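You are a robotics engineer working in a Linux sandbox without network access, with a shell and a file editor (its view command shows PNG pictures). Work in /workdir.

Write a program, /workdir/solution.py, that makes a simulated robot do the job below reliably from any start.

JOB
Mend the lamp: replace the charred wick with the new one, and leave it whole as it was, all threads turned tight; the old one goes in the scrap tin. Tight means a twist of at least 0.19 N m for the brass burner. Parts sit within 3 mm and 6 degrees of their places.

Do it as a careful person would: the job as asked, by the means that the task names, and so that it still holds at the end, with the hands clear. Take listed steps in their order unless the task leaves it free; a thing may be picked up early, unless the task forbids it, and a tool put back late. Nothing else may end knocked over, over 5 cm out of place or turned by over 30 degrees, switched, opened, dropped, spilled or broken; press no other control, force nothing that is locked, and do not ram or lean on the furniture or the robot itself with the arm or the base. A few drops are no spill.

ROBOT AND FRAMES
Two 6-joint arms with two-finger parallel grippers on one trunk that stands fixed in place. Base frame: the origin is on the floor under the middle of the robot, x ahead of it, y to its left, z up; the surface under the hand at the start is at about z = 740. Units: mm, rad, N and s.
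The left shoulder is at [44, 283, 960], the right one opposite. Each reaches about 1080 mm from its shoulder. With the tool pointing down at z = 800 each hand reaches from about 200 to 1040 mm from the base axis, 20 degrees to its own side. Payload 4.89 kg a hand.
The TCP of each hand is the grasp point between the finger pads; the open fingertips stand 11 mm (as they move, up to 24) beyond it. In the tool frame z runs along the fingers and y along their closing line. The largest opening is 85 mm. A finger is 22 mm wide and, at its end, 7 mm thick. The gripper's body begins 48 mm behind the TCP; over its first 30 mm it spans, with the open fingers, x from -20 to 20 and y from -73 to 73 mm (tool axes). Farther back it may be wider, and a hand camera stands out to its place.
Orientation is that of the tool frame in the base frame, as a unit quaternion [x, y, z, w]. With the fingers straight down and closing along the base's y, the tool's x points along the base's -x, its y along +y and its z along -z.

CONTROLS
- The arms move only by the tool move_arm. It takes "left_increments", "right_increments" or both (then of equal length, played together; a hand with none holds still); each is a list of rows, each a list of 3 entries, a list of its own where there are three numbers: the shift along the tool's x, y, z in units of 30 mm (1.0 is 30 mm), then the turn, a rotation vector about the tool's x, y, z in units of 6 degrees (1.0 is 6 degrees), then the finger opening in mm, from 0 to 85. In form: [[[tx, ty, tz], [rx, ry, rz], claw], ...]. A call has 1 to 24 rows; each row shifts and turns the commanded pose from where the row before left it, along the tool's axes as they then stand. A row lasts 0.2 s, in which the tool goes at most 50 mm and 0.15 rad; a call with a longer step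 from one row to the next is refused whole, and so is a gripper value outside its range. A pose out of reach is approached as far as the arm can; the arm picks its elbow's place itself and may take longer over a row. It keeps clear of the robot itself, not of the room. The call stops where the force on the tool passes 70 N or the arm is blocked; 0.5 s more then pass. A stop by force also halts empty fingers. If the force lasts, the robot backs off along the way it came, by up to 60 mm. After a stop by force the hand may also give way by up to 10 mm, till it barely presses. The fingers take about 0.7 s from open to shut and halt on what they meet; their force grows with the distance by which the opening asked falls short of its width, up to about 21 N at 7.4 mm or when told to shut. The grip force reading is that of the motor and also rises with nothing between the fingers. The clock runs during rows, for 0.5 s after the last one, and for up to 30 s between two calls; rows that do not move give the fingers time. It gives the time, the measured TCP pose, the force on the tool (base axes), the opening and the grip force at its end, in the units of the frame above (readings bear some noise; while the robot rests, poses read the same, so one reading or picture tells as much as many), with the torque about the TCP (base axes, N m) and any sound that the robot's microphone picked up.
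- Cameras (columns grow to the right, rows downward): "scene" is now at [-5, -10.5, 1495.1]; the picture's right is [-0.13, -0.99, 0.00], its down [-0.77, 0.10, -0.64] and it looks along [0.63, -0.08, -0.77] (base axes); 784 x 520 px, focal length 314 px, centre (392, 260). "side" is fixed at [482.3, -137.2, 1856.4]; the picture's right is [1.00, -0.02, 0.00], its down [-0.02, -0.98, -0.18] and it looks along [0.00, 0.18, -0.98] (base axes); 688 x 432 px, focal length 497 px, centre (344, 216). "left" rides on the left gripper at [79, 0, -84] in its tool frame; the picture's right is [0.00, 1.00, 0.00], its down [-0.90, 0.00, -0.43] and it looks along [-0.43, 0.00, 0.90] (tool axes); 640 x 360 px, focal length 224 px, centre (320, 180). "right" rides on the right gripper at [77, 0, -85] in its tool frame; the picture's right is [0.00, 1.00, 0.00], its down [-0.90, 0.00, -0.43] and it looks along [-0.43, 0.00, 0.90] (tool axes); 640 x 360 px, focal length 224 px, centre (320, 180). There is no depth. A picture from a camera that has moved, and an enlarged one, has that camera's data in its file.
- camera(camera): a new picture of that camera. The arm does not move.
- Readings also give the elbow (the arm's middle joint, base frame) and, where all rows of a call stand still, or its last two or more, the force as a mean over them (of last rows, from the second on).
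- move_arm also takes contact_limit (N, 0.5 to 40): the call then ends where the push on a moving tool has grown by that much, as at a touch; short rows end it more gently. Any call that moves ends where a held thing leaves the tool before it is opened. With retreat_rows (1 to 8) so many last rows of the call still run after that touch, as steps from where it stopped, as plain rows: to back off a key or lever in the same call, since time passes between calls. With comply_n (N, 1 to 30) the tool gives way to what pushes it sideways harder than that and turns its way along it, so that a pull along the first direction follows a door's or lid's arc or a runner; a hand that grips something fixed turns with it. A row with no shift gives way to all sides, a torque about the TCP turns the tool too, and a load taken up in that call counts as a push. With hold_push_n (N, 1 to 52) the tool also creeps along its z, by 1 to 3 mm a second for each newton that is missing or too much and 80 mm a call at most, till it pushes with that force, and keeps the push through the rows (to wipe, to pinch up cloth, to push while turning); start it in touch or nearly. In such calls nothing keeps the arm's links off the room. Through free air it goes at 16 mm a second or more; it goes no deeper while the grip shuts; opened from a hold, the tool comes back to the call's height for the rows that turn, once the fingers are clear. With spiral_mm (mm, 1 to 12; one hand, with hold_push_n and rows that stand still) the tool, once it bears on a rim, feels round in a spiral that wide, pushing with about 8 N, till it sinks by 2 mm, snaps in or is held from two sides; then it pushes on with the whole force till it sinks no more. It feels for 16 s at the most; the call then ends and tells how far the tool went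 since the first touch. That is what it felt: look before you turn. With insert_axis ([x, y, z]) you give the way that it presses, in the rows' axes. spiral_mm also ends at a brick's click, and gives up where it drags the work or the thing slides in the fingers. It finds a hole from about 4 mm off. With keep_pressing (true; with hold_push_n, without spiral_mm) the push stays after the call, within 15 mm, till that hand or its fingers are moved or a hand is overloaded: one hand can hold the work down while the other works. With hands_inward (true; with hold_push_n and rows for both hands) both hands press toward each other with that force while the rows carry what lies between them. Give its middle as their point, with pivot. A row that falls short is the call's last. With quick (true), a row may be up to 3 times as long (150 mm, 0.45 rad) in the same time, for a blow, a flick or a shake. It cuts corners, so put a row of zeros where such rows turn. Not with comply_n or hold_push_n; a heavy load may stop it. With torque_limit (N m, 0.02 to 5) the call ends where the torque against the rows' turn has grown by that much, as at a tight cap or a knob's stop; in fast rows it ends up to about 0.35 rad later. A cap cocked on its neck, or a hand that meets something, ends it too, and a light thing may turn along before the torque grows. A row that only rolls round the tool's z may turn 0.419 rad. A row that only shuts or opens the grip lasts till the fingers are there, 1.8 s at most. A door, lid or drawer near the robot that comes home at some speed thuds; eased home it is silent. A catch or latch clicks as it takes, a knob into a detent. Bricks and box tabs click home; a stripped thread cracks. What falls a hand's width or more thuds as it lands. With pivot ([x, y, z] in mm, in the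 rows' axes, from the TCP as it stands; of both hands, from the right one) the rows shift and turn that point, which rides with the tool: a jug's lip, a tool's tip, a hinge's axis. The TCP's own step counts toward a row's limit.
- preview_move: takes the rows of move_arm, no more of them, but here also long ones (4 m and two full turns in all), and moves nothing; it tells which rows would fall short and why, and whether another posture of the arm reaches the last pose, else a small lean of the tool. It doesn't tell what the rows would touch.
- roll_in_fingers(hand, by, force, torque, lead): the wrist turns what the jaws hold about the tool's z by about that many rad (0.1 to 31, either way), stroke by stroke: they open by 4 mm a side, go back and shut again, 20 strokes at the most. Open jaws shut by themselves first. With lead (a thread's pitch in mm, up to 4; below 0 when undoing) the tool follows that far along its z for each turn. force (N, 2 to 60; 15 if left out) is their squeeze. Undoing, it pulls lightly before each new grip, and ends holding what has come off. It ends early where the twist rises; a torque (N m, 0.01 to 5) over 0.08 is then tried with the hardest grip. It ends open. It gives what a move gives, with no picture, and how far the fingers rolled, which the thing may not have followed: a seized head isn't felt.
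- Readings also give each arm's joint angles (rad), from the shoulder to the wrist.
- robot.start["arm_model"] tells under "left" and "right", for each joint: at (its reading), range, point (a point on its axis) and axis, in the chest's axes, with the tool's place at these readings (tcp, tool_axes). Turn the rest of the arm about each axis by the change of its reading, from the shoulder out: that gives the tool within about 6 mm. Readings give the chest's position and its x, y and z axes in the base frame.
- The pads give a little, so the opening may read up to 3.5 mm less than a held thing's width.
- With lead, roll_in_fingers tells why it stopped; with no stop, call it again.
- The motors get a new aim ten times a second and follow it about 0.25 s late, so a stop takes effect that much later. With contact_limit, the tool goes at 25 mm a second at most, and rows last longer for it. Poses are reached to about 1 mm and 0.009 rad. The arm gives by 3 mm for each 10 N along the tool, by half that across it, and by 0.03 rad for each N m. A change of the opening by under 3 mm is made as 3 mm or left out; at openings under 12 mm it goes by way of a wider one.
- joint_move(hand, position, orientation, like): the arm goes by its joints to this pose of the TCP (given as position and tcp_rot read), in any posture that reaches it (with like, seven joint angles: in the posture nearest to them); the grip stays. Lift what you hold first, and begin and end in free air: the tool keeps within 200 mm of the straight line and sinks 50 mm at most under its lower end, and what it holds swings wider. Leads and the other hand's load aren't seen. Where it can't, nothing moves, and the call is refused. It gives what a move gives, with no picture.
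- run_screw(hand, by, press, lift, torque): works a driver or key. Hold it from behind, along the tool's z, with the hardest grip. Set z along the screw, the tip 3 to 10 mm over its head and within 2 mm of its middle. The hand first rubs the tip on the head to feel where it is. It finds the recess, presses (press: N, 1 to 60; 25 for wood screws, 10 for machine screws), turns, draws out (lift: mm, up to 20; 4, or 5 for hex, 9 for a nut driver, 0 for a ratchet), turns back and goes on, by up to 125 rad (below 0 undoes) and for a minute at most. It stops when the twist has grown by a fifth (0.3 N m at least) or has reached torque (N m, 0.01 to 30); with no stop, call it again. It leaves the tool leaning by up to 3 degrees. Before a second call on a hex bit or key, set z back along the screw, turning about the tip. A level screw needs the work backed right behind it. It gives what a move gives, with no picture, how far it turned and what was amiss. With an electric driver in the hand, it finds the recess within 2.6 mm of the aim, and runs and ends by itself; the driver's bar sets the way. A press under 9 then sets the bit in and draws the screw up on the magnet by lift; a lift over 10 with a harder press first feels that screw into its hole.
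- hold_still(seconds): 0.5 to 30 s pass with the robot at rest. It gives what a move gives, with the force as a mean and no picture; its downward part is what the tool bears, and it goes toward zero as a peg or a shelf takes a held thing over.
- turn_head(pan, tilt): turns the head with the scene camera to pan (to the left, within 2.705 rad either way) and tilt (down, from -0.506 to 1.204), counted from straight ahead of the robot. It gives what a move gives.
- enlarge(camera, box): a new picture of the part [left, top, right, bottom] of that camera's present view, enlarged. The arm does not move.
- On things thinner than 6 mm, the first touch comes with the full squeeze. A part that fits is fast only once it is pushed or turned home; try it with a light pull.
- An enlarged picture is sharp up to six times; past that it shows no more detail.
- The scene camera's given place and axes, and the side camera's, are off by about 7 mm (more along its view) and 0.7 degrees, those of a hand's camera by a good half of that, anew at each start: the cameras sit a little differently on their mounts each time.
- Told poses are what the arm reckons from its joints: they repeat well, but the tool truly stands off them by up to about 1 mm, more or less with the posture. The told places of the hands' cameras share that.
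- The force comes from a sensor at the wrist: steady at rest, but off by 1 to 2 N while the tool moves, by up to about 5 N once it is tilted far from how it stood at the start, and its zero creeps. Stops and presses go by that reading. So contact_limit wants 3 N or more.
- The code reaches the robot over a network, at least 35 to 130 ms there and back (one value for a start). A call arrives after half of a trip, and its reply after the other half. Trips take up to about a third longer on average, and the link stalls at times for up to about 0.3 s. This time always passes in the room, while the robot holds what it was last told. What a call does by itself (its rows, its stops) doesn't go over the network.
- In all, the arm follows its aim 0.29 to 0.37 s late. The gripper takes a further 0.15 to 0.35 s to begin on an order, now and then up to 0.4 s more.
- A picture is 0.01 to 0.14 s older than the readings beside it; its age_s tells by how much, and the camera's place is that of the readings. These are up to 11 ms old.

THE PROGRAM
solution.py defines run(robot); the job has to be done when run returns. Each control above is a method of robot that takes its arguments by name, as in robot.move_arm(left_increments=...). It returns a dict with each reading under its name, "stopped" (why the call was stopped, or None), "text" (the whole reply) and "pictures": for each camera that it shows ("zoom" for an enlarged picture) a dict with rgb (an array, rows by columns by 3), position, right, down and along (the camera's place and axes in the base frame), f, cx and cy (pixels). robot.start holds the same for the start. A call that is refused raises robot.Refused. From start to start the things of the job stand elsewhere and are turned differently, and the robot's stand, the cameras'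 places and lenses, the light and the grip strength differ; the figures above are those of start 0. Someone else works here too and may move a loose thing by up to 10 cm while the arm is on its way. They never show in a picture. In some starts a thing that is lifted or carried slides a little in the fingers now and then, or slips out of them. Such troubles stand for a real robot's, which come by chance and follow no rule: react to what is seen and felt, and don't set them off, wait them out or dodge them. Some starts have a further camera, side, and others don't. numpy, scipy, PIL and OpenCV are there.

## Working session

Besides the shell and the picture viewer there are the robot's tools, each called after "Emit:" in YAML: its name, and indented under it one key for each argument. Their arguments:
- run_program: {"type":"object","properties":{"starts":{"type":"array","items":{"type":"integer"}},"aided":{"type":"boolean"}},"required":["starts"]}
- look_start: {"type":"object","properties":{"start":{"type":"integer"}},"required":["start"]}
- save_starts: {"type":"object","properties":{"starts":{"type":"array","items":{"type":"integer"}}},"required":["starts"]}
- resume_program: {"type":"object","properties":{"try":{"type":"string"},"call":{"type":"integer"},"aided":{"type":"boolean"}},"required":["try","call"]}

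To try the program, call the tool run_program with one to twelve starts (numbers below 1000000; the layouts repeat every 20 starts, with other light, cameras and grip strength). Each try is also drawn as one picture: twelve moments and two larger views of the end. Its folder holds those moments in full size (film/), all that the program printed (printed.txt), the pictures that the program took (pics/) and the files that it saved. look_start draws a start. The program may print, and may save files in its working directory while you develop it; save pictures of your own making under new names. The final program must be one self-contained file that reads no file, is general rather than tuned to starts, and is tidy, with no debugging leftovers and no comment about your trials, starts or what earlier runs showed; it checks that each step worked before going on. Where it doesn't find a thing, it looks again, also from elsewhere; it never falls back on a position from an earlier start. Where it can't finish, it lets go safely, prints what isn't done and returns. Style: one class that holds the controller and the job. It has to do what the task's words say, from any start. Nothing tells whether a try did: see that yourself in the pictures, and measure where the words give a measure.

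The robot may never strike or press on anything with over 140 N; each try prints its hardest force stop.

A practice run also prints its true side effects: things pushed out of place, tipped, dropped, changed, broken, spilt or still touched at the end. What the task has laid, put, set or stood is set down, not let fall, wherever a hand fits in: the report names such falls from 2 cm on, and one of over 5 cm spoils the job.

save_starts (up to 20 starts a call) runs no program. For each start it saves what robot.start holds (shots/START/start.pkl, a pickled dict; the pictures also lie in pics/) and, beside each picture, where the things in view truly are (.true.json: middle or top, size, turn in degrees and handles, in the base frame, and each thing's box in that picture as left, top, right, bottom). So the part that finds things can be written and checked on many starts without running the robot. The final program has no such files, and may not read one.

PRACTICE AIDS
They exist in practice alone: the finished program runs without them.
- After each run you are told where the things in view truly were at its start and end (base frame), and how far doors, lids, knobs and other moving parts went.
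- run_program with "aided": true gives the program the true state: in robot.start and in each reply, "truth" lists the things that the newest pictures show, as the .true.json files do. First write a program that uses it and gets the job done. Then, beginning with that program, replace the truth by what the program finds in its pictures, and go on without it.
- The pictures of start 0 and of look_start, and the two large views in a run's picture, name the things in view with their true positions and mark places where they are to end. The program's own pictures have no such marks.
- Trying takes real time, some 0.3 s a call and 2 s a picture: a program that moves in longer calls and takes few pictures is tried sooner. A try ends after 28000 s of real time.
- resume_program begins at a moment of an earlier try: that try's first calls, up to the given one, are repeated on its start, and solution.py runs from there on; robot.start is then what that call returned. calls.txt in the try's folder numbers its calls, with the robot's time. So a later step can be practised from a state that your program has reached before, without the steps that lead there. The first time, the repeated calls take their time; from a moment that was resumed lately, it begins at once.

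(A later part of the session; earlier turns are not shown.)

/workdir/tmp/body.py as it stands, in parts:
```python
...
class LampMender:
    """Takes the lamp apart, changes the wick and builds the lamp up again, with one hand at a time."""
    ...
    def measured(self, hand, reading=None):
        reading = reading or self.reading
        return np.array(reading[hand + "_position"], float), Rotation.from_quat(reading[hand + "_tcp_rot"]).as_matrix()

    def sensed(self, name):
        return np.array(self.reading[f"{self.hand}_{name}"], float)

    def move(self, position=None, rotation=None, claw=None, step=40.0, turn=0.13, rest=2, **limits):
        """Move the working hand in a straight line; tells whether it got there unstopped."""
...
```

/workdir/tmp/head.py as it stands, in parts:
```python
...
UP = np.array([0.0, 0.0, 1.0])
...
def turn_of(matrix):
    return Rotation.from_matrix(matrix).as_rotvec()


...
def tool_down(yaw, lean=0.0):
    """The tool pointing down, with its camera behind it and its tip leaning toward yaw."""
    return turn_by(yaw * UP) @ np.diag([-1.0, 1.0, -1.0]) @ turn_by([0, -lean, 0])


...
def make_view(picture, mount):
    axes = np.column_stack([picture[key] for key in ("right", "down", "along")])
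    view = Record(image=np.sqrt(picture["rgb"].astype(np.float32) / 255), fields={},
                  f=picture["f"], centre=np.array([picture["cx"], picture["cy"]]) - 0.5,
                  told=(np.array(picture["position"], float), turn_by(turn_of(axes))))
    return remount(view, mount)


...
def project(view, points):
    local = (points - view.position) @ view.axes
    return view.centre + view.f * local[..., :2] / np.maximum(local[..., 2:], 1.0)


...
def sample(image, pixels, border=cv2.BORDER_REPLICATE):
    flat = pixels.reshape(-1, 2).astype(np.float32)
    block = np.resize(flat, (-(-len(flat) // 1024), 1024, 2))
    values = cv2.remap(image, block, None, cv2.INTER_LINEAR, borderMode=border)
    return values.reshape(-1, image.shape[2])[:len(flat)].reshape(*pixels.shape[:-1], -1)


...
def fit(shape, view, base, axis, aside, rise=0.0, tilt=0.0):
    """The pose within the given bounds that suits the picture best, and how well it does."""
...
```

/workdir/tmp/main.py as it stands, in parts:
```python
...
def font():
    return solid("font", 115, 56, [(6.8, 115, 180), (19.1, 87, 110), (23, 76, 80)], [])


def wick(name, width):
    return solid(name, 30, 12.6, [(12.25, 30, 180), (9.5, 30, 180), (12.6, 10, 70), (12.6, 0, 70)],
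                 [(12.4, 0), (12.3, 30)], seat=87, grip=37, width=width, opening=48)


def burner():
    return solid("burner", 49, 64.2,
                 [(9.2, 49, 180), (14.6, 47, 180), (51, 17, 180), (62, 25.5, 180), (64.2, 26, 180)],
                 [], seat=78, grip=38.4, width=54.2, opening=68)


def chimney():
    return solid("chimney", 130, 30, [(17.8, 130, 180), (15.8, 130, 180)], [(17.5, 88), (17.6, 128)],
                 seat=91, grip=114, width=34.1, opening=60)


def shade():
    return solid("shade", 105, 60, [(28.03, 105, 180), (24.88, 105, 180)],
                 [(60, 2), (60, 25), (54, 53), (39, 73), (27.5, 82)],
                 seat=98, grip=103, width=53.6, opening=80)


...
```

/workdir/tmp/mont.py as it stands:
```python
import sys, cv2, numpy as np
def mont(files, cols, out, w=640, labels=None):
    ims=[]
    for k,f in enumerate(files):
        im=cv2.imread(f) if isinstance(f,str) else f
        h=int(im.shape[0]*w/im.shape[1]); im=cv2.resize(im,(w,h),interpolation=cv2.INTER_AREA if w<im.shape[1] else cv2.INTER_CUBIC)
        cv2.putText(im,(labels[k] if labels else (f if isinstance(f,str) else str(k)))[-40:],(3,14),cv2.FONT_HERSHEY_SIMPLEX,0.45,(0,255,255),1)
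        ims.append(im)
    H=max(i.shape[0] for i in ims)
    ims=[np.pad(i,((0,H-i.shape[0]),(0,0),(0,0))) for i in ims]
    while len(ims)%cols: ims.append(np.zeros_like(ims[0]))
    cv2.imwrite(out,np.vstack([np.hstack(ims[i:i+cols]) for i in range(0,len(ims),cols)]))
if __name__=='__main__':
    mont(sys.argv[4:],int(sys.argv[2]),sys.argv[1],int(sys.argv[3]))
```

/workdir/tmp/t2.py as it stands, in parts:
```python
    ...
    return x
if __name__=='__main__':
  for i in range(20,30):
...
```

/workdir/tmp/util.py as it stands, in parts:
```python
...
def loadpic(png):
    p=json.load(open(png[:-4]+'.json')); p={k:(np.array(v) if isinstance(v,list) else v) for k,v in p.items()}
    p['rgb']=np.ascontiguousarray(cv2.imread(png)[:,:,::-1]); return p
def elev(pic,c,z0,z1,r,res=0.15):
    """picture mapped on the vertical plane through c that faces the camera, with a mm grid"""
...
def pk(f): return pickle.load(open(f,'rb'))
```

```bash
cd /workdir/runs/013_start6; cut -c1-170 log.txt | sed -n '151,290p' | grep -v "grip\|check_load\|> let_go"; cat calls.txt | head -5
```

```text
 259.5 c149    fit new wick p43 (10, 12) q 0.62 d [0.6, 0.3, 0.1] tilt [-0.1, 0.1] ERR [-0.9, -0.5, 0.4] ttilt 1 yaw -96.0
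 265.2 c152    STOP stopped in row 7 (left hand): the force on the tool changed by as much [575.9, 52.7, 863.2] F [0.1, -0.4, 1.0] Tz 0.0 w 25.2
 265.2 c152   < lower = True
 265.2 c152      at [575.9, 52.7, 863.2] want [575.7, 52.9, 863.1] F [0.1, -0.4, 1.0]
 268.4 c155    fit new wick p44 (6, 6) q 0.83 d [-0.2, -0.1, 0.4] tilt [0.2, -0.0] ERR [-1.3, -1.2, 0.4] ttilt 0 yaw -97.0
 268.4 c155   < put_on_lamp = True
 268.4 c155 > bring burner
 268.4 c155   < plan burner [574.8, 52.9, 818.0] = ('left', np.float64(0.0), np.float64(0.0))
 268.4 c155 > pick burner left 0.0 0.0
 272.9 c158    fit burner p45 (15, 0.0) q 0.88 d [0.4, -0.0, 0.0] tilt [0.0, 0.0] ERR [-1.6, -1.0, 0.5] ttilt 0 yaw 8.0
 277.1 c160    fit burner p46 (8, 0.0) q 0.71 d [-0.4, -0.1, 0.0] tilt [0.0, 0.0] ERR [-1.9, -1.1, 0.5] ttilt 0 yaw 8.0
 279.4 c162    fit burner p47 (8, 0.0) q 0.66 d [-0.1, 0.6, 0.0] tilt [0.0, 0.0] ERR [-2.0, -0.6, 0.5] ttilt 0 yaw 8.0
 283.3 c163   < pick = True
 283.3 c163 > put_on_lamp [574.8, 52.9, 818.0]
 285.6 c165    fit font p48 (15, 0.0) q 0.83 d [-0.0, -0.2, 0.0] tilt [0.0, 0.0] ERR [-1.2, -0.3, 0.5] ttilt 0 yaw -112.0
 285.6 c165 > lower [574.8, 52.7, 822.0] 0.0 35.0
 288.6 c168    fit burner p49 (10, 12) q 0.63 d [0.3, -0.1, 0.0] tilt [-0.1, 0.0] ERR [-1.3, -1.1, 0.3] ttilt 0 yaw 9.0
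 294.4 c171    STOP stopped in row 6 (left hand): the force on the tool changed by as much [574.3, 52.7, 859.1] F [-0.3, -0.7, 0.9] Tz -0.03 w 54.3
 294.4 c171   < lower = True
 294.4 c171      at [574.3, 52.7, 859.1] want [574.8, 52.9, 858.9] F [-0.3, -0.7, 0.9]
 294.4 c171 > screw_in
 294.4 c171 > stroke
 294.4 c171   < stroke = (np.float64(-1.5707963267948966), np.float64(1.5707963267948966))
 297.7 c172   < roll -1.57 = -1.57
 297.7 c172      Tz 0.04 F [2.0, 1.0, -3.0] w 54.3 z 858.7
 313.9 c178   < roll -3.14 = -3.14
 313.9 c178      Tz 0.03 F [3.2, -2.9, 0.7] w 54.3 z 861.1
 330.6 c184   < roll -3.14 = -3.14
 330.6 c184      Tz 0.04 F [3.3, -2.9, 0.6] w 54.3 z 860.9
 347.2 c190   < roll -3.14 = -3.14
 347.2 c190      Tz 0.03 F [2.8, -3.0, 0.6] w 54.3 z 861.3
 360.4 c195    STOP stopped in row 12 (left hand): the torque grew by the amount asked; th [574.6, 52.6, 857.3] F [-0.5, -0.3, 1.1] Tz -0.19 w 54.3
 360.4 c195   < roll -3.14 = -1.29
 360.4 c195      Tz -0.19 F [-0.5, -0.3, 1.1] w 54.3 z 857.3
 361.3 c196   < roll -0.04 = -0.04
 361.3 c196      Tz 0.2 F [-0.3, -0.7, 0.6] w 54.3 z 857.3
 362.2 c197   < roll -0.04 = -0.04
 362.2 c197      Tz 0.22 F [-0.5, -0.2, 0.6] w 54.3 z 857.2
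 363.1 c198   < roll -0.04 = -0.04
 363.1 c198      Tz 0.25 F [-0.3, -0.4, 0.7] w 54.3 z 857.2
 364.0 c199   < roll -0.04 = -0.04
 364.0 c199      Tz 0.29 F [-0.6, -0.3, 0.5] w 54.3 z 857.2
 364.9 c200   < roll -0.04 = -0.04
 364.9 c200      Tz 0.31 F [-0.3, -0.5, 0.7] w 54.3 z 857.2
 365.8 c201   < roll -0.04 = -0.04
 365.8 c201      Tz 0.1 F [-0.5, -0.5, 0.6] w 53.6 z 857.3
 366.7 c202   < roll -0.04 = -0.04
 366.7 c202      Tz 0.18 F [-0.6, -0.2, 1.1] w 53.3 z 857.3
 367.6 c203   < roll -0.04 = -0.04
 367.6 c203      Tz 0.34 F [-0.2, -0.7, 0.6] w 53.3 z 857.3
 368.5 c204   < roll -0.05 = -0.05
 368.5 c204      Tz 0.34 F [-0.2, -0.8, 0.7] w 53.3 z 857.3
 372.3 c207    fit burner p50 (6, 6) q 0.86 d [-1.1, -0.3, 0.1] tilt [0.2, -0.0] ERR [-1.3, -0.5, -0.4] ttilt 0 yaw 10.0
 372.3 c207   < put_on_lamp = True
 372.3 c207 > bring chimney
 372.3 c207   < plan chimney [574.8, 52.7, 831.0] = ('left', np.float64(0.0), np.float64(0.0))
 372.3 c207 > pick chimney left 0.0 0.0
 374.8 c209    fit chimney p51 (15, 0.0) q 0.41 d [3.0, 0.6, 0.0] tilt [0.0, 0.0] ERR [-1.0, -1.4, 0.0] ttilt 0 yaw -112.0
 380.3 c212    fit chimney p52 (8, 0.0) q 0.36 d [0.0, -0.2, 0.0] tilt [0.0, 0.0] ERR [-1.0, -1.6, 0.0] ttilt 0 yaw -112.0
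 382.4 c214    fit chimney p53 (8, 0.0) q 0.43 d [0.2, 1.1, 0.0] tilt [0.0, 0.0] ERR [-0.8, -0.5, 0.0] ttilt 0 yaw -112.0
 386.2 c215   < pick = True
 386.2 c215 > put_on_lamp [574.8, 52.7, 831.0]
 388.1 c217    fit burner p54 (15, 0.0) q 0.76 d [-0.8, -0.0, 0.0] tilt [0.0, 0.0] ERR [-1.0, -0.3, -0.5] ttilt 0 yaw 10.0
 388.1 c217 > lower [574.0, 52.7, 831.0] 0.0 36.0
 390.1 c219    fit chimney p55 (10, 12) q 0.58 d [-2.4, -0.6, 0.6] tilt [0.9, 0.3] ERR [-2.4, -0.9, 0.4] ttilt 0 yaw -112.0
 394.1 c221    STOP stopped in row 8 (left hand): the force on the tool changed by as much [574.3, 52.9, 960.5] F [-1.1, -0.2, 0.7] Tz 0.0 w 34.1
 396.0 c223    fit chimney p56 (10, 12) q 0.55 d [-0.3, -0.0, 0.2] tilt [-0.1, -0.1] ERR [-2.5, -0.9, 0.8] ttilt 1 yaw -113.0
 400.0 c225    STOP stopped in row 8 (left hand): the force on the tool changed by as much [575.0, 52.8, 960.3] F [-0.6, -0.4, 0.1] Tz 0.0 w 34.1
 401.9 c227    fit chimney p57 (10, 12) q 0.56 d [0.3, 0.3, 0.2] tilt [0.2, -0.2] ERR [-1.9, -0.6, 0.5] ttilt 1 yaw -113.0
 405.9 c229    STOP stopped in row 8 (left hand): the force on the tool changed by as much [574.9, 52.4, 961.2] F [-0.9, -0.2, -0.3] Tz -0.01 w 34.1
 407.9 c231    fit chimney p58 (10, 12) q 0.54 d [-0.7, -0.0, 0.0] tilt [0.0, 0.3] ERR [-2.7, -0.6, 0.6] ttilt 1 yaw -113.0
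 411.4 c233    STOP stopped in row 6 (left hand): the force on the tool changed by as much [574.8, 51.8, 975.0] F [0.1, 0.0, 1.5] Tz -0.01 w 34.1
 413.1 c234   < lower = False
 413.1 c234      at [575.4, 52.7, 1000.8] want [575.1, 52.5, 945.1] F [-0.1, -0.1, -0.9]
 414.6 c236    fit burner p59 (15, 0.0) q 0.79 d [-0.3, -0.2, 0.0] tilt [0.0, 0.0] ERR [-1.3, -0.5, -0.5] ttilt 0 yaw 10.0
 414.6 c236 > lower [573.7, 52.5, 831.0] 0.0 36.0
 416.5 c238    fit chimney p60 (10, 12) q 0.61 d [-0.6, -0.1, 0.1] tilt [0.3, 0.1] ERR [-2.5, -0.5, 0.2] ttilt 1 yaw -113.0
 420.5 c240    STOP stopped in row 8 (left hand): the force on the tool changed by as much [574.7, 52.7, 960.0] F [-3.3, 0.0, -0.8] Tz 0.0 w 34.1
 422.4 c242    fit chimney p61 (10, 12) q 0.57 d [0.1, 0.1, -0.5] tilt [-0.2, 0.0] ERR [-2.9, -0.4, 0.5] ttilt 1 yaw -113.0
 426.4 c244    STOP stopped in row 8 (left hand): the force on the tool changed by as much [574.7, 52.2, 960.4] F [-1.1, 0.1, 0.6] Tz 0.0 w 34.1
 428.3 c246    fit chimney p62 (10, 12) q 0.52 d [-0.7, -0.1, -0.1] tilt [-0.1, 0.3] ERR [-3.0, -1.0, 0.0] ttilt 1 yaw -112.0
 431.8 c248    STOP stopped in row 6 (left hand): the force on the tool changed by as much [574.3, 52.3, 974.6] F [-1.2, -0.2, -0.9] Tz -0.01 w 34.1
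 433.5 c250    fit chimney p63 (10, 12) q 0.54 d [0.2, 0.2, 0.2] tilt [-0.4, -0.1] ERR [-2.9, -0.1, -0.0] ttilt 1 yaw -113.0
 437.0 c252    STOP stopped in row 6 (left hand): the force on the tool changed by as much [575.5, 52.5, 974.4] F [-0.1, -0.4, -0.3] Tz -0.02 w 34.1
 438.7 c253   < lower = False
 438.7 c253      at [574.1, 52.3, 1001.7] want [574.8, 52.3, 945.3] F [-0.1, -0.6, -0.7]
 440.4 c255    fit burner p64 (15, 0.0) q 0.78 d [0.1, -0.1, 0.0] tilt [0.0, 0.0] ERR [-1.2, -0.6, -0.5] ttilt 0 yaw 10.0
 440.4 c255 > lower [573.8, 52.4, 831.0] 0.0 36.0
 442.4 c257    fit chimney p65 (10, 12) q 0.48 d [0.3, -0.1, -0.3] tilt [-0.4, -0.0] ERR [-2.5, -0.9, 0.1] ttilt 1 yaw -113.0
 446.4 c259    STOP stopped in row 8 (left hand): the force on the tool changed by as much [574.1, 52.4, 961.1] F [-0.3, 0.1, -0.7] Tz -0.02 w 34.1
 448.3 c261    fit chimney p66 (10, 12) q 0.51 d [-0.6, -0.4, 0.3] tilt [-0.1, -0.0] ERR [-2.8, -0.6, 0.6] ttilt 1 yaw -113.0
 452.4 c263    STOP stopped in row 8 (left hand): the force on the tool changed by as much [574.7, 51.9, 961.1] F [-1.2, 0.0, -0.3] Tz -0.01 w 34.1
 454.2 c265    fit chimney p67 (10, 12) q 0.52 d [0.2, 0.4, -0.1] tilt [-0.1, -0.1] ERR [-2.9, -0.8, 0.7] ttilt 1 yaw -112.0
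 458.4 c267    STOP stopped in row 8 (left hand): the force on the tool changed by as much [575.0, 53.4, 961.0] F [0.1, -0.2, -0.6] Tz -0.02 w 34.1
 460.3 c269    fit chimney p68 (10, 12) q 0.53 d [0.0, 0.1, -0.1] tilt [0.4, 0.3] ERR [-2.9, -1.1, 0.4] ttilt 1 yaw -113.0
 464.3 c271    STOP stopped in row 8 (left hand): the force on the tool changed by as much [574.1, 52.0, 960.3] F [-1.0, 0.4, 0.0] Tz -0.01 w 34.1
 466.2 c272   < lower = False
 466.2 c272      at [574.6, 51.9, 1001.5] want [574.5, 52.3, 945.5] F [0.0, -0.3, -0.7]
 466.2 c272   < put_on_lamp = False
 466.2 c272   < parking_spot chimney ['left'] = [680.0, 308.0, 740.0]
 466.2 c272 > set_aside [680.0, 308.0, 740.0]
 466.2 c272 > lower [680.0, 308.0, 740.0] 0.0
 470.2 c275    fit chimney p69 (10, 12) q 0.54 d [-0.6, -0.4, 0.6] tilt [0.0, -0.1] ERR [-2.7, -1.2, 0.7] ttilt 1 yaw -112.0
 473.9 c277    STOP stopped in row 6 (left hand): the force on the tool changed by as much [680.8, 308.1, 855.0] F [-0.2, -0.3, 1.1] Tz 0.0 w 34.1
 473.9 c277   < lower = True
 473.9 c277      at [680.8, 308.1, 855.0] want [681.3, 307.8, 853.9] F [-0.2, -0.3, 1.1]
 477.6 c280    fit chimney p70 (6, 6) q 0.48 d [4.5, 2.0, -0.9] tilt [-0.6, -0.9] ERR [0.8, -0.0, -0.9] ttilt 0 yaw -112.0
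 477.6 c280   < set_aside = True
 477.6 c280   < plan chimney [573.8, 52.4, 831.0] = ('left', np.float64(0.0), np.float64(0.0))
1 4.7 s move_arm
2 7.6 s move_arm
3 7.6 s enlarge
4 11.3 s move_arm
5 11.3 s enlarge
```

```bash
cd /workdir/runs/013_start6; python ../../tmp/mont.py ../../tmp/a.png 3 640 fit_016.jpg fit_017.jpg fit_024.jpg fit_025.jpg fit_026.jpg fit_028.jpg fit_030.jpg fit_036.jpg fit_041.jpg fit_042.jpg fit_014.jpg fit_013.jpg
```

```text
(no output)
```

View /workdir/tmp/a.png

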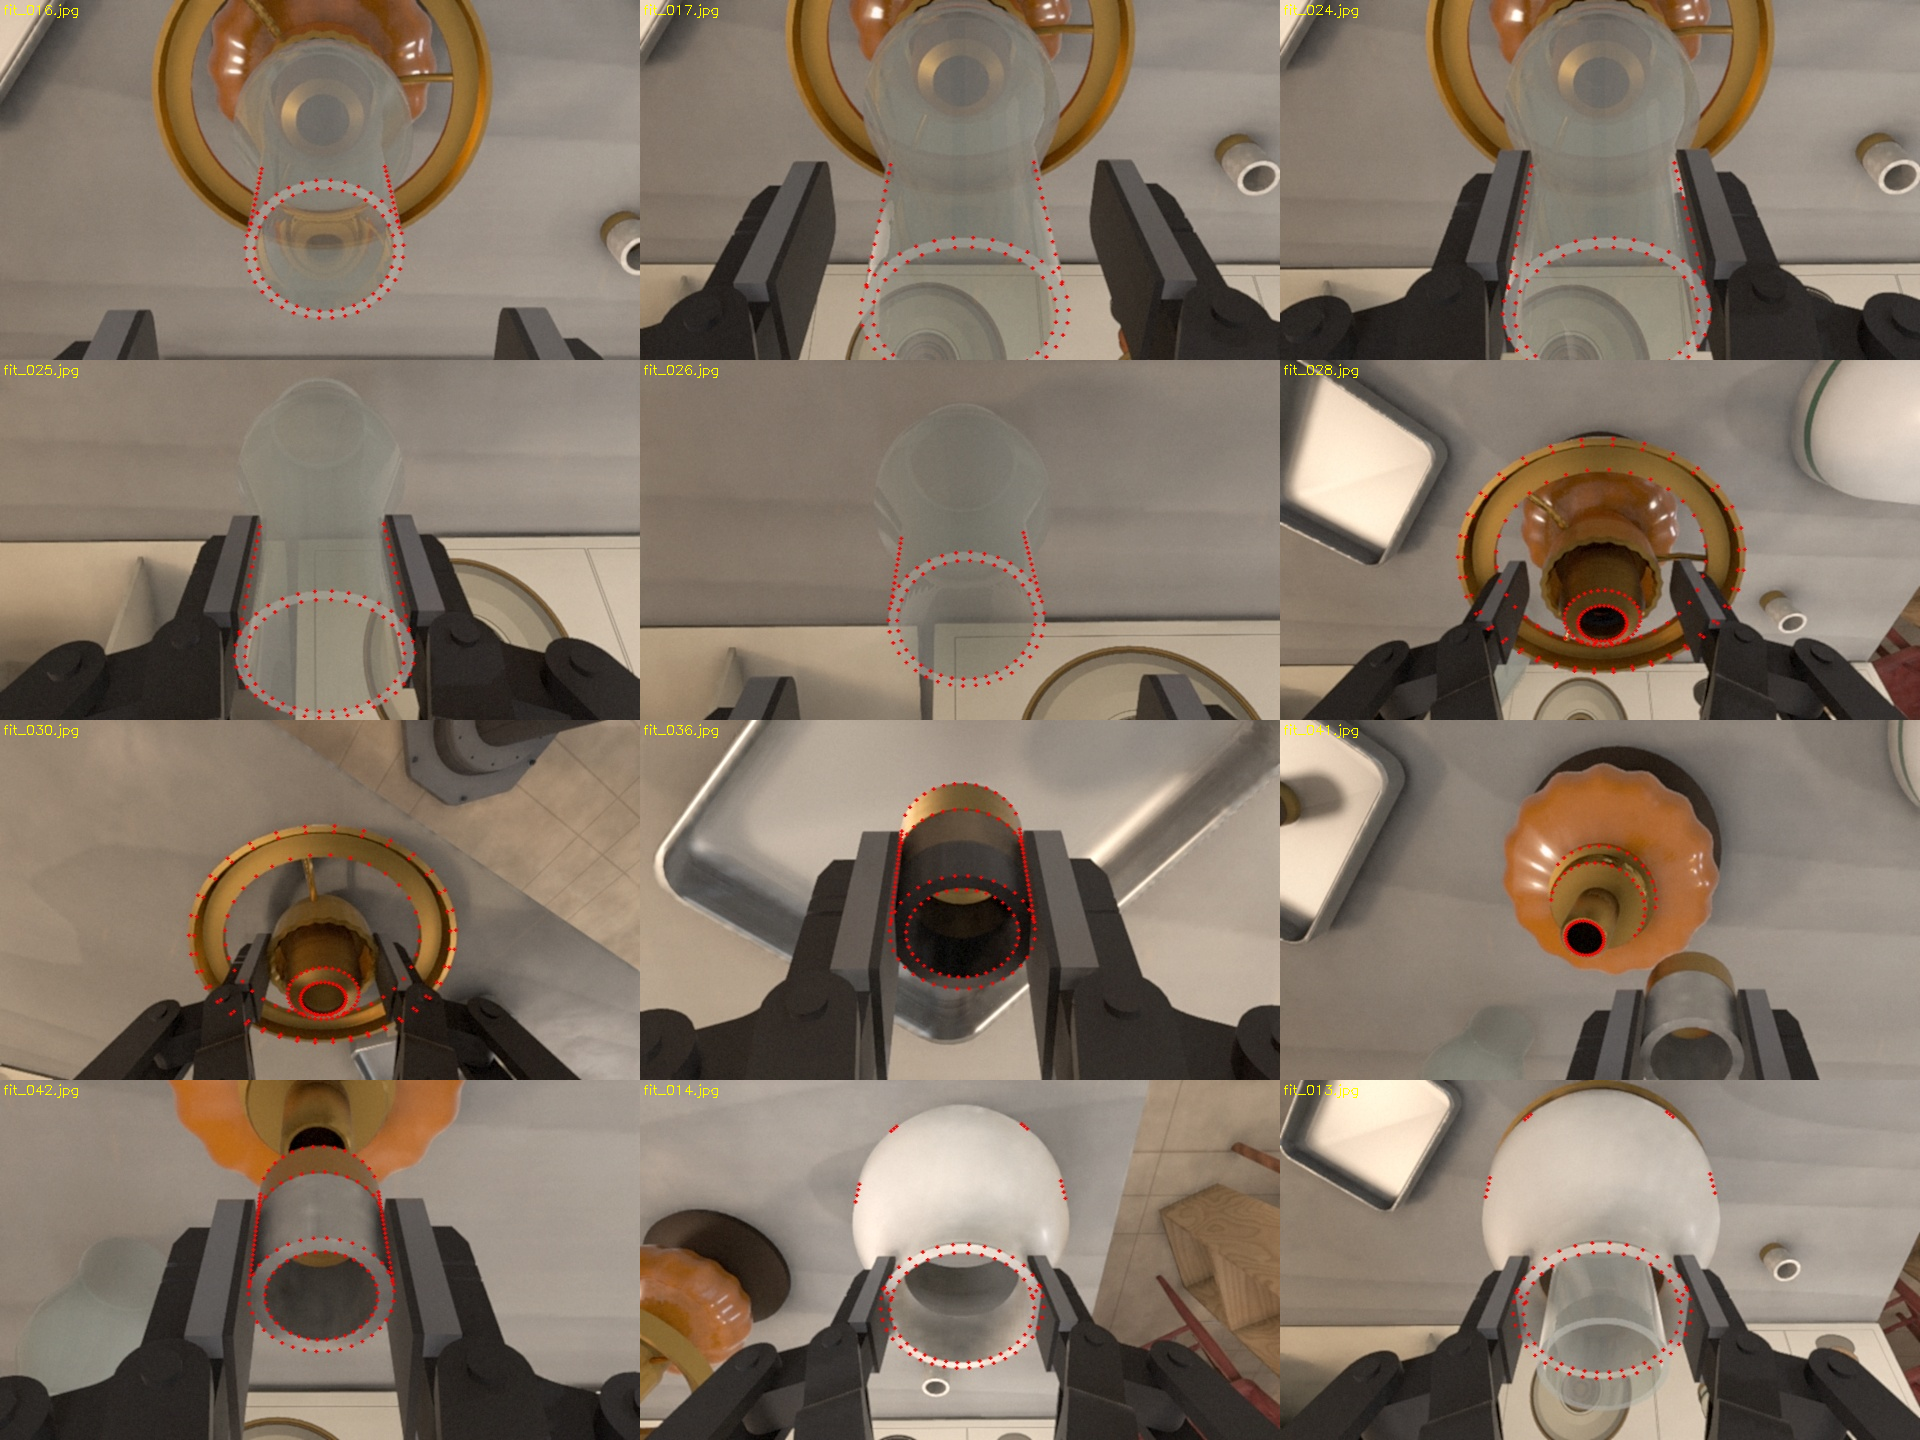

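```bash
cd /workdir/runs/013_start6; python - <<'EOF'
import re,os
prev=None
for l in open('log.txt'):
    m=re.match(r'\s*([\d.]+) c(\d+)\s+fit (.*?) p(\d+)',l)
    if m:
        t,c,p=float(m[1]),int(m[2]),int(m[4]); r=os.path.getmtime('fit_%03d.jpg'%p)
        if prev and p!=prev[3] and p<58: print('%s p%d robot %.1f real %.1f calls %d pics %d'%(m[3][:6],p,t-prev[0],r-prev[2],c-prev[1],p-prev[3]),end=' | ')
        prev=(t,c,r,p)
EOF
ls pics | head -8; cat pics/$(ls pics | grep json | sed -n 20p) | head -c 600
```

```text
chimne p6 robot 15.5 real 15.7 calls 10 pics 5 | new wi p8 robot 3.8 real 5.1 calls 3 pics 2 | shade p11 robot 7.4 real 9.1 calls 6 pics 3 | shade p12 robot 3.7 real 4.0 calls 2 pics 1 | shade p13 robot 2.5 real 4.8 calls 2 pics 1 | shade p14 robot 7.9 real 12.5 calls 4 pics 1 | shade p15 robot 7.4 real 10.0 calls 5 pics 1 | chimne p16 robot 4.0 real 3.9 calls 3 pics 1 | chimne p17 robot 4.3 real 4.3 calls 2 pics 1 | chimne p18 robot 3.0 real 3.4 calls 3 pics 1 | chimne p19 robot 4.3 real 4.7 calls 2 pics 1 | chimne p20 robot 3.1 real 3.6 calls 3 pics 1 | chimne p21 robot 4.3 real 4.7 calls 2 pics 1 | chimne p22 robot 3.0 real 3.7 calls 3 pics 1 | chimne p23 robot 4.3 real 5.2 calls 2 pics 1 | chimne p24 robot 2.4 real 4.8 calls 2 pics 1 | chimne p25 robot 5.6 real 11.0 calls 4 pics 1 | chimne p26 robot 7.6 real 9.0 calls 5 pics 1 | burner p27 robot 2.5 real 3.2 calls 2 pics 1 | burner p28 robot 4.1 real 4.1 calls 2 pics 1 | burner p29 robot 2.4 real 4.0 calls 2 pics 1 | burner p30 robot 88.6 real 128.4 calls 34 pics 1 | burner p31 robot 7.7 real 10.1 calls 5 pics 1 | charre p32 robot 4.5 real 4.4 calls 3 pics 1 | charre p33 robot 3.3 real 3.6 calls 2 pics 1 | charre p34 robot 2.4 real 3.5 calls 2 pics 1 | charre p36 robot 9.3 real 13.2 calls 8 pics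 2 | charre p37 robot 8.3 real 10.0 calls 5 pics 1 | new wi p38 robot 6.1 real 5.3 calls 4 pics 1 | new wi p39 robot 3.4 real 3.2 calls 2 pics 1 | new wi p40 robot 2.0 real 2.5 calls 2 pics 1 | font p41 robot 6.0 real 6.6 calls 3 pics 1 | new wi p42 robot 2.3 real 3.7 calls 3 pics 1 | new wi p43 robot 4.9 real 7.2 calls 4 pics 1 | new wi p44 robot 8.9 real 9.6 calls 6 pics 1 | burner p45 robot 4.5 real 4.3 calls 3 pics 1 | burner p46 robot 4.2 real 3.7 calls 2 pics 1 | burner p47 robot 2.3 real 3.0 calls 2 pics 1 | font p48 robot 6.2 real 7.4 calls 3 pics 1 | burner p49 robot 3.0 real 5.5 calls 3 pics 1 | burner p50 robot 83.7 real 125.8 calls 39 pics 1 | chimne p51 robot 2.5 real 3.4 calls 2 pics 1 | chimne p52 robot 5.5 real 6.8 calls 3 pics 1 | chimne p53 robot 2.1 real 3.7 calls 2 pics 1 | burner p54 robot 5.7 real 11.0 calls 3 pics 1 | chimne p55 robot 2.0 real 4.6 calls 2 pics 1 | chimne p56 robot 5.9 real 12.1 calls 4 pics 1 | chimne p57 robot 5.9 real 12.9 calls 4 pics 1 | 000_left.json
000_left.png
000_right.json
000_right.png
000_scene.json
000_scene.png
000_side.json
000_side.png
{"position": [497.5, 52.9, 1099.9], "right": [-0.0059, 1.0, -0.0029], "down": [0.9016, 0.0066, 0.4325], "along": [0.4325, -0.0001, -0.9016], "f": 683.7, "cx": 320.0, "cy": 204.4, "age_s": 0.103}
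```

```bash
cd /workdir/tmp; cat > t6.py <<'EOF'
from util import *
m=np.load('m6.npy'); print(m)
p=pk('../runs/003_start6/chimney.pkl'); print(p['position'],p['f'])
q=pk('../runs/003_start6/chim_up.pkl')
ims=[elev(p,[576,54],820,975,45,0.17)]
for n in ('025','016','026','055'):
    im=cv2.imread('../runs/013_start6/fit_%s.jpg'%n)[:,200:440].astype(np.float32)
    im=cv2.resize(im,None,fx=2.5,fy=2.5,interpolation=cv2.INTER_CUBIC); mean=cv2.GaussianBlur(im,(0,0),60)
    ims.append(np.clip(128+4*(im-mean),0,255).astype(np.uint8))
H=max(i.shape[0] for i in ims)
cv2.imwrite('a.png',cv2.resize(np.hstack([np.pad(i,((0,H-i.shape[0]),(0,0),(0,0))) for i in ims]),None,fx=0.68,fy=0.68,interpolation=cv2.INTER_AREA))
EOF
python t6.py
```

```text
[-1.41497117e+00 -6.21509075e-01  4.59866250e+00  4.24965211e-03
  2.47587726e-03  7.82194130e-03  5.74936673e+02  5.29240543e+01
  8.38000241e+02]
[ 963.6 -306.7 1519.8] 1817.6
```

View /workdir/tmp/a.png

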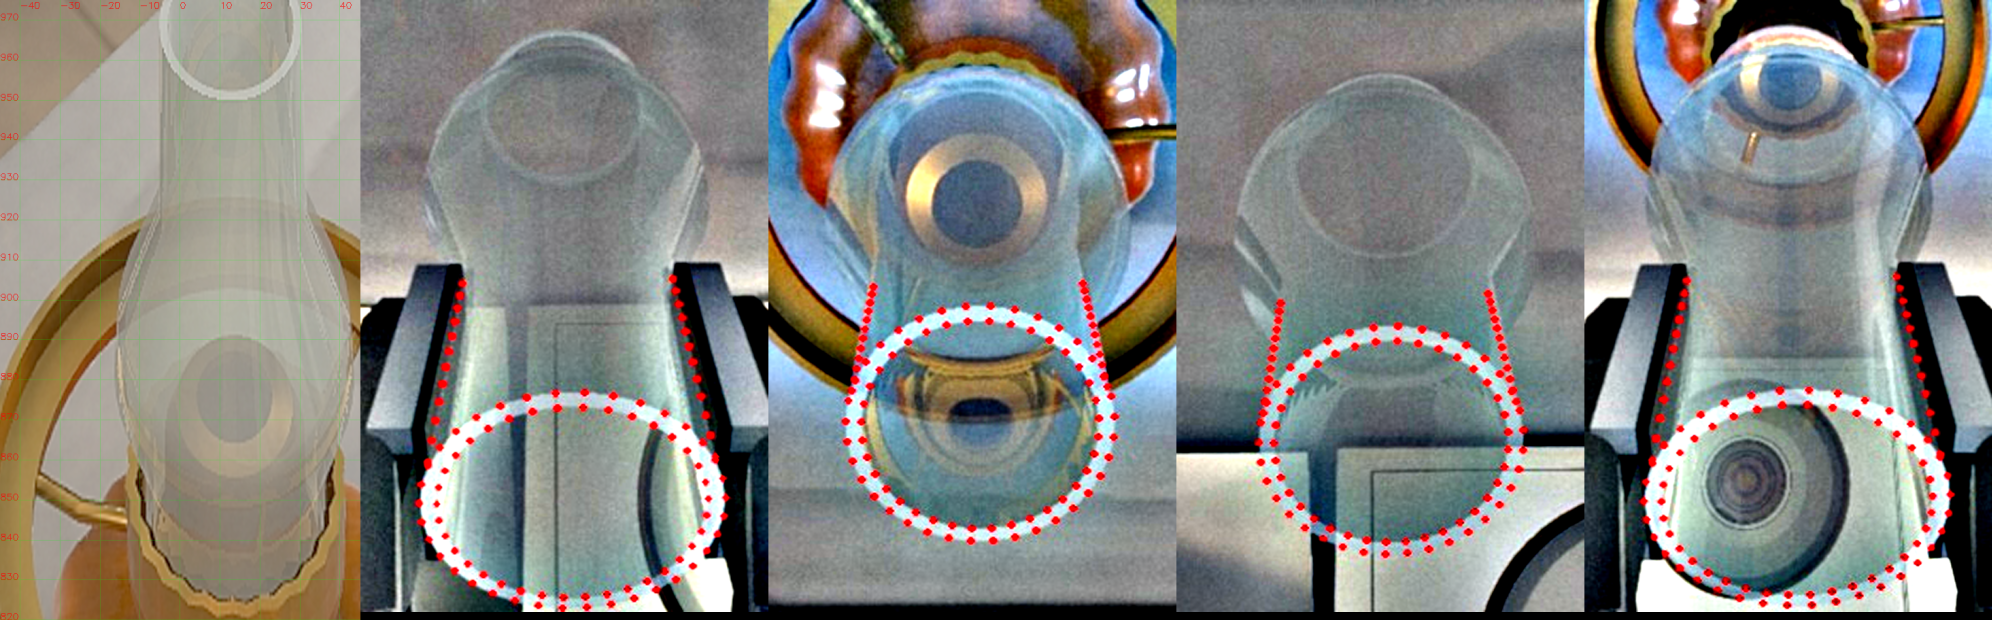

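```bash
cd /workdir/tmp; ls ../runs/013_start6/pics | grep png | tr '\n' ' ' | cut -c1-700; cat > t7.py <<'EOF'
from util import *
exec(open('head.py').read())
import glob
files=sorted(f for f in glob.glob('../runs/013_start6/pics/*.png') if not f.split('/')[-1].startswith('000'))
mount=np.r_[-1.2,-0.5,4.4,np.radians([0.27,0.13,0.43])]
def V(p): return make_view(loadpic(files[p-1]),mount)
def polar(view,base,z,r0,r1,n=360):
    a=np.radians(np.arange(-180,180,360/n)); d=view.position-base; a0=np.arctan2(d[1],d[0])
    R,A=np.meshgrid(np.arange(r1,r0,-0.05),a+a0,indexing='ij')
    P=base+np.dstack([R*np.cos(A),R*np.sin(A),0*R+z])
    im=sample(view.image,project(view,P)); im=cv2.GaussianBlur(im,(0,0),sigmaX=2.5,sigmaY=1)
    im=np.clip(128+2500*(im-cv2.GaussianBlur(im,(0,0),sigmaX=10,sigmaY=50)),0,255).astype(np.uint8)[:,:,::-1].copy()
    for r in range(int(np.ceil(r0)),int(r1)+1):
        y=int((r1-r)/0.05); cv2.line(im,(0,y),(8,y),(0,0,255)); cv2.line(im,(175,y),(185,y),(0,0,255)); cv2.putText(im,str(r),(10,y+4),0,0.35,(0,0,255))
    return im
if __name__=='__main__':
    ims=[]
    for p,b in ((26,[702,-40,740]),(51,[702,-40,740]),(52,[702,-40,740]),(53,[702,-40,740]),(70,[684,309,740])):
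        v=V(p); f=fit(chimney(),v,np.array(b,float),UP,6); print(f.base,f.quality)
        ims.append(np.vstack([polar(v,f.base,0,16,27),polar(v,f.base,45,24,35),polar(v,f.base,130,13,21)]))
    cv2.imwrite('a.png',np.hstack(ims))
EOF
python t7.py
```

```text
000_left.png 000_right.png 000_scene.png 000_side.png 004_zoom.png 006_zoom.png 009_zoom.png 011_zoom.png 014_zoom.png 016_zoom.png 019_left.png 020_zoom.png 021_zoom.png 023_left.png 027_zoom.png 030_zoom.png 032_zoom.png 037_zoom.png 044_zoom.png 047_zoom.png 050_zoom.png 053_zoom.png 056_zoom.png 059_zoom.png 062_zoom.png 065_zoom.png 068_zoom.png 070_zoom.png 075_zoom.png 081_zoom.png 084_zoom.png 086_zoom.png 089_zoom.png 133_zoom.png 139_zoom.png 142_zoom.png 144_zoom.png 146_zoom.png 151_zoom.png 155_zoom.png 161_zoom.png 165_zoom.png 168_zoom.png 170_zoom.png 173_zoom.png 176_zoom.png 181_zoom.png 187_zoom.png 191_zoom.png 193_zoom.png 195_zoom.png 198_zoom.png 202_zoom.png 245_zoom.
[702.89810445 -39.4557063  740.        ] 0.4082015862294572
[702.83976142 -39.34021589 740.        ] 0.4131605490356652
[702.89168694 -39.59355593 740.        ] 0.3619785800314787
[703.09744592 -38.45717663 740.        ] 0.432801332146338
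[682.44966432 307.99926993 740.        ] 0.47268090379778055
```

View /workdir/tmp/a.png

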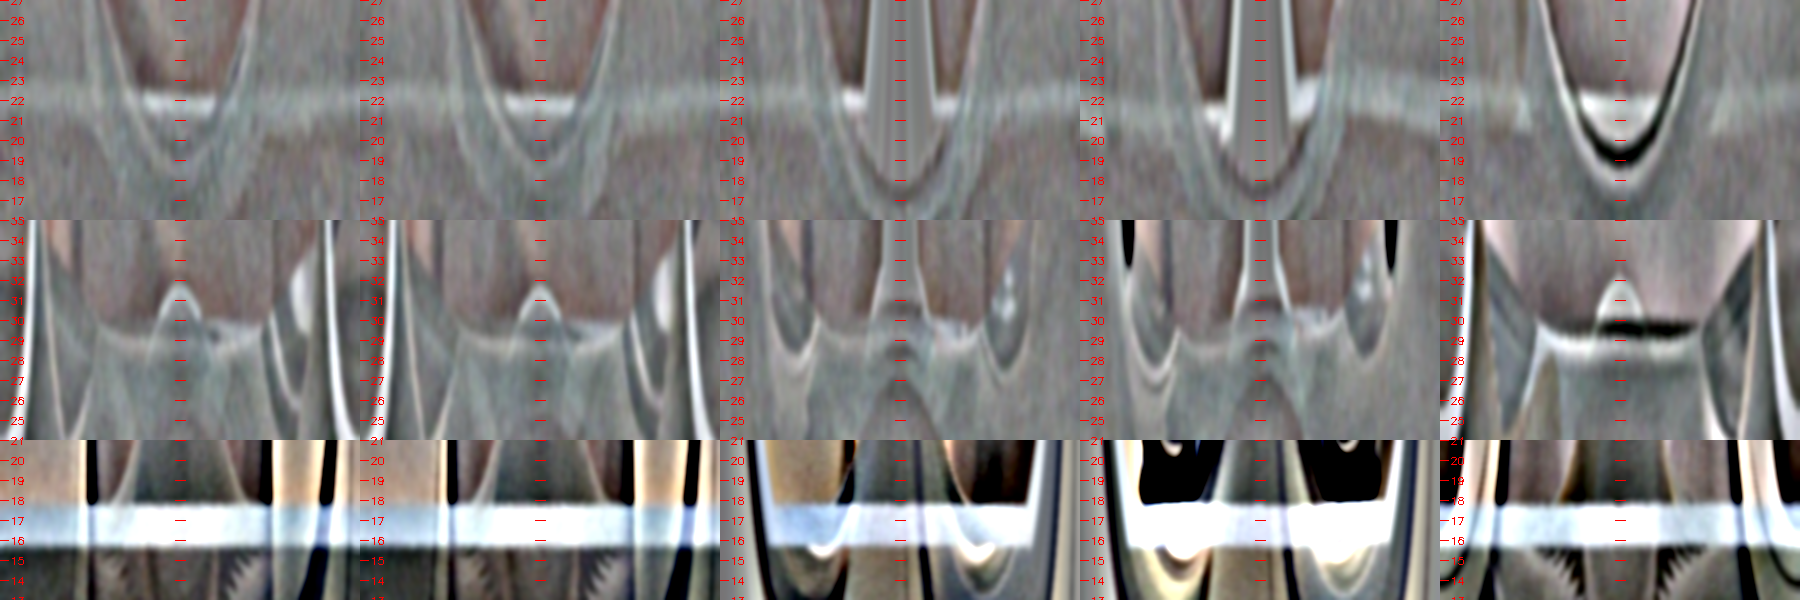

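```bash
cd /workdir/tmp; cat > t8.py <<'EOF'
from t7 import *
L=np.array([574.9,52.9,0])
rows=[]
def row(shape,cases,specs):
    ims=[]
    for p,b in cases:
        v=V(p); f=fit(shape,v,np.array(b,float),UP,4); print(shape.name,p,f.base.round(2),round(f.quality,2))
        ims.append(np.vstack([polar(v,f.base,*s) for s in specs]))
    return ims
ims=row(shade(),((15,[504,252,740]),(12,L+[0,0,838])),((0,56,64),(25,56,64),(53,51,59),(105,23,30)))
ims+=row(wick('w',1),((38,[684.5,229.5,740]),(39,[684.5,229.5,740]),(44,L+[0,0,827])),((0,10,15),(10,10,15),(30,5,15)))
H=max(i.shape[0] for i in ims)
a=np.hstack([np.pad(i,((0,H-i.shape[0]),(0,0),(0,0))) for i in ims])
ims=row(font(),((41,L+[0,0,740]),(48,L+[0,0,740])),((115,5,11),(87,16,22),(76,20,26),(0,52,60)))
ims+=row(burner(),((27,L+[0,0,818]),(28,L+[0,0,818]),(45,[480,-288,740])),((49,7,12),(47,12,17),(17,48,54),(26,58,67)))
H=max(i.shape[0] for i in ims)
b=np.hstack([np.pad(i,((0,H-i.shape[0]),(0,0),(0,0))) for i in ims])
cv2.imwrite('a.png',np.vstack([a,b]))
EOF
sed -i 's/128+2500/128+900/' t7.py; python t8.py
```

```text
shade 15 [503.75 251.88 740.  ] 0.9
shade 12 [574.78  52.94 838.  ] 0.68
w 38 [684.34 229.56 740.  ] 0.74
w 39 [684.01 229.4  740.  ] 0.6
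w 44 [574.76  52.82 827.  ] 0.83
font 41 [574.7   53.01 740.  ] 0.81
font 48 [574.77  52.91 740.  ] 0.84
burner 27 [574.86  52.98 818.  ] 0.87
burner 28 [574.83  52.84 818.  ] 0.71
burner 45 [ 480.31 -287.97  740.  ] 0.88
```

View /workdir/tmp/a.png

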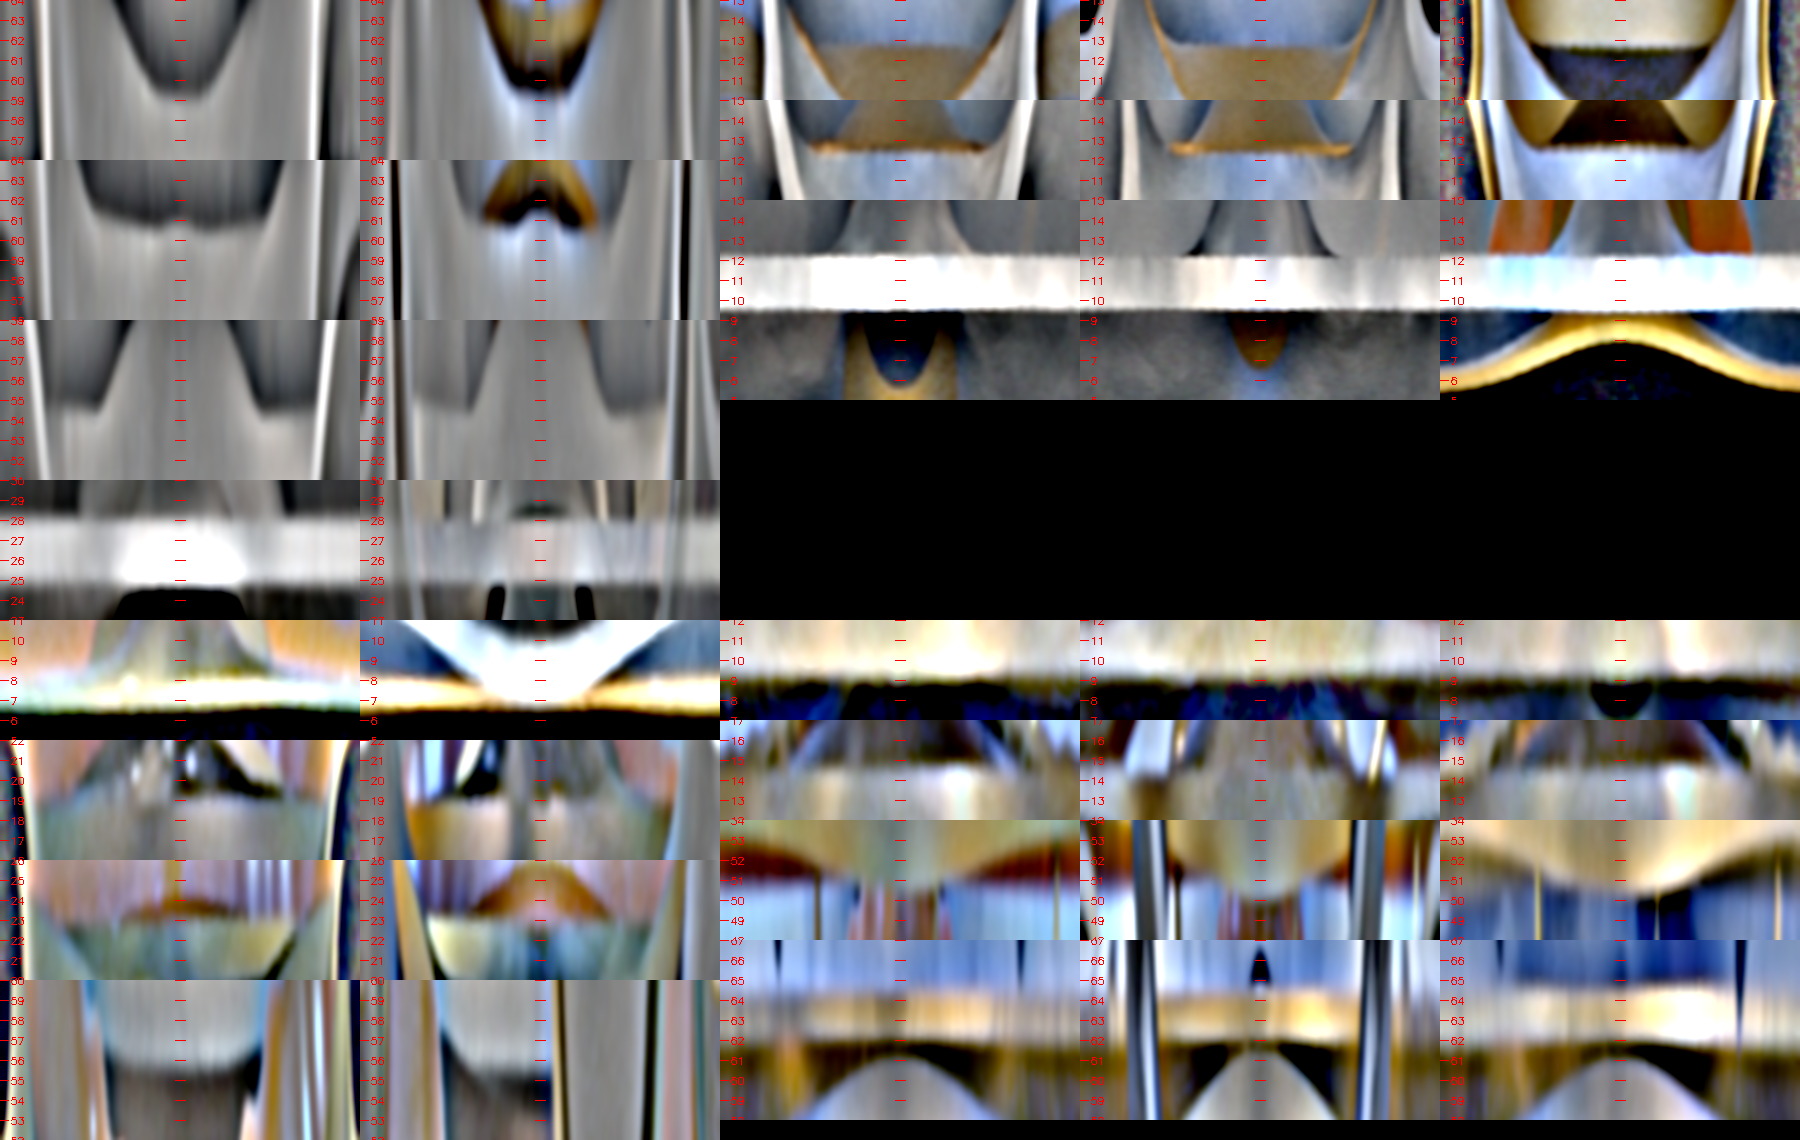

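```bash
cd /workdir/tmp; cat head.py body.py > ../solution.py; cat >> ../solution.py <<'EOF'
def run(robot):
    m=LampMender(robot); m.hand='left'
    def show(tag):
        p,R=m.measured('left'); a=m.aim['left']
        print(tag,m.reading['time'],(p-a[0]).round(2),(1000*turn_of(R@a[1].T)).round(1),m.sensed('ft_force'),m.reading['stopped'])
    P=np.array([575.,53,1050])
    m.move(P,tool_down(0),rest=0); show('go')
    def raw(rows): m.reading=robot.move_arm(left_increments=rows)
    raw([[[0,0,-0.04/30],[0,0,0],85]]*24); show('24x0.04 up')
    raw([[[0,0,-0.1/30],[0,0,0],85]]*10); show('10x0.1 up')
    raw([[[0,0,1.96/30],[0,0,0],85]]); show('back')
    for k,(yaw,dz,t) in enumerate(((-1.57,0,.13),(1.57,1,.13),(-1.57,1,.4),(1.57,2,.3),(-1.57,2,.4),(0,2,.4))):
        try: m.move(P+dz*UP,tool_down(yaw),turn=t,rest=0); show('roll %s %s %s'%(yaw,dz,t))
        except robot.Refused as e: print(e)
    try: m.move(P+[1,0,0],tool_down(1.5),turn=.4,rest=0); show('roll+shift')
    except robot.Refused as e: print(e)
    m.move(P,tool_down(0),rest=0); show('go')
    for d in ([0.5,0,0],[0.5,0.5,0],[0,0.5,0],[0,0,0],[1,0,0],[-1,0,0],[0,0,-20],[0,0,-40],[0,0,0]):
        m.move(P+d,rest=0,step=5); show(str(d))
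EOF
```

```text
(no output)
```

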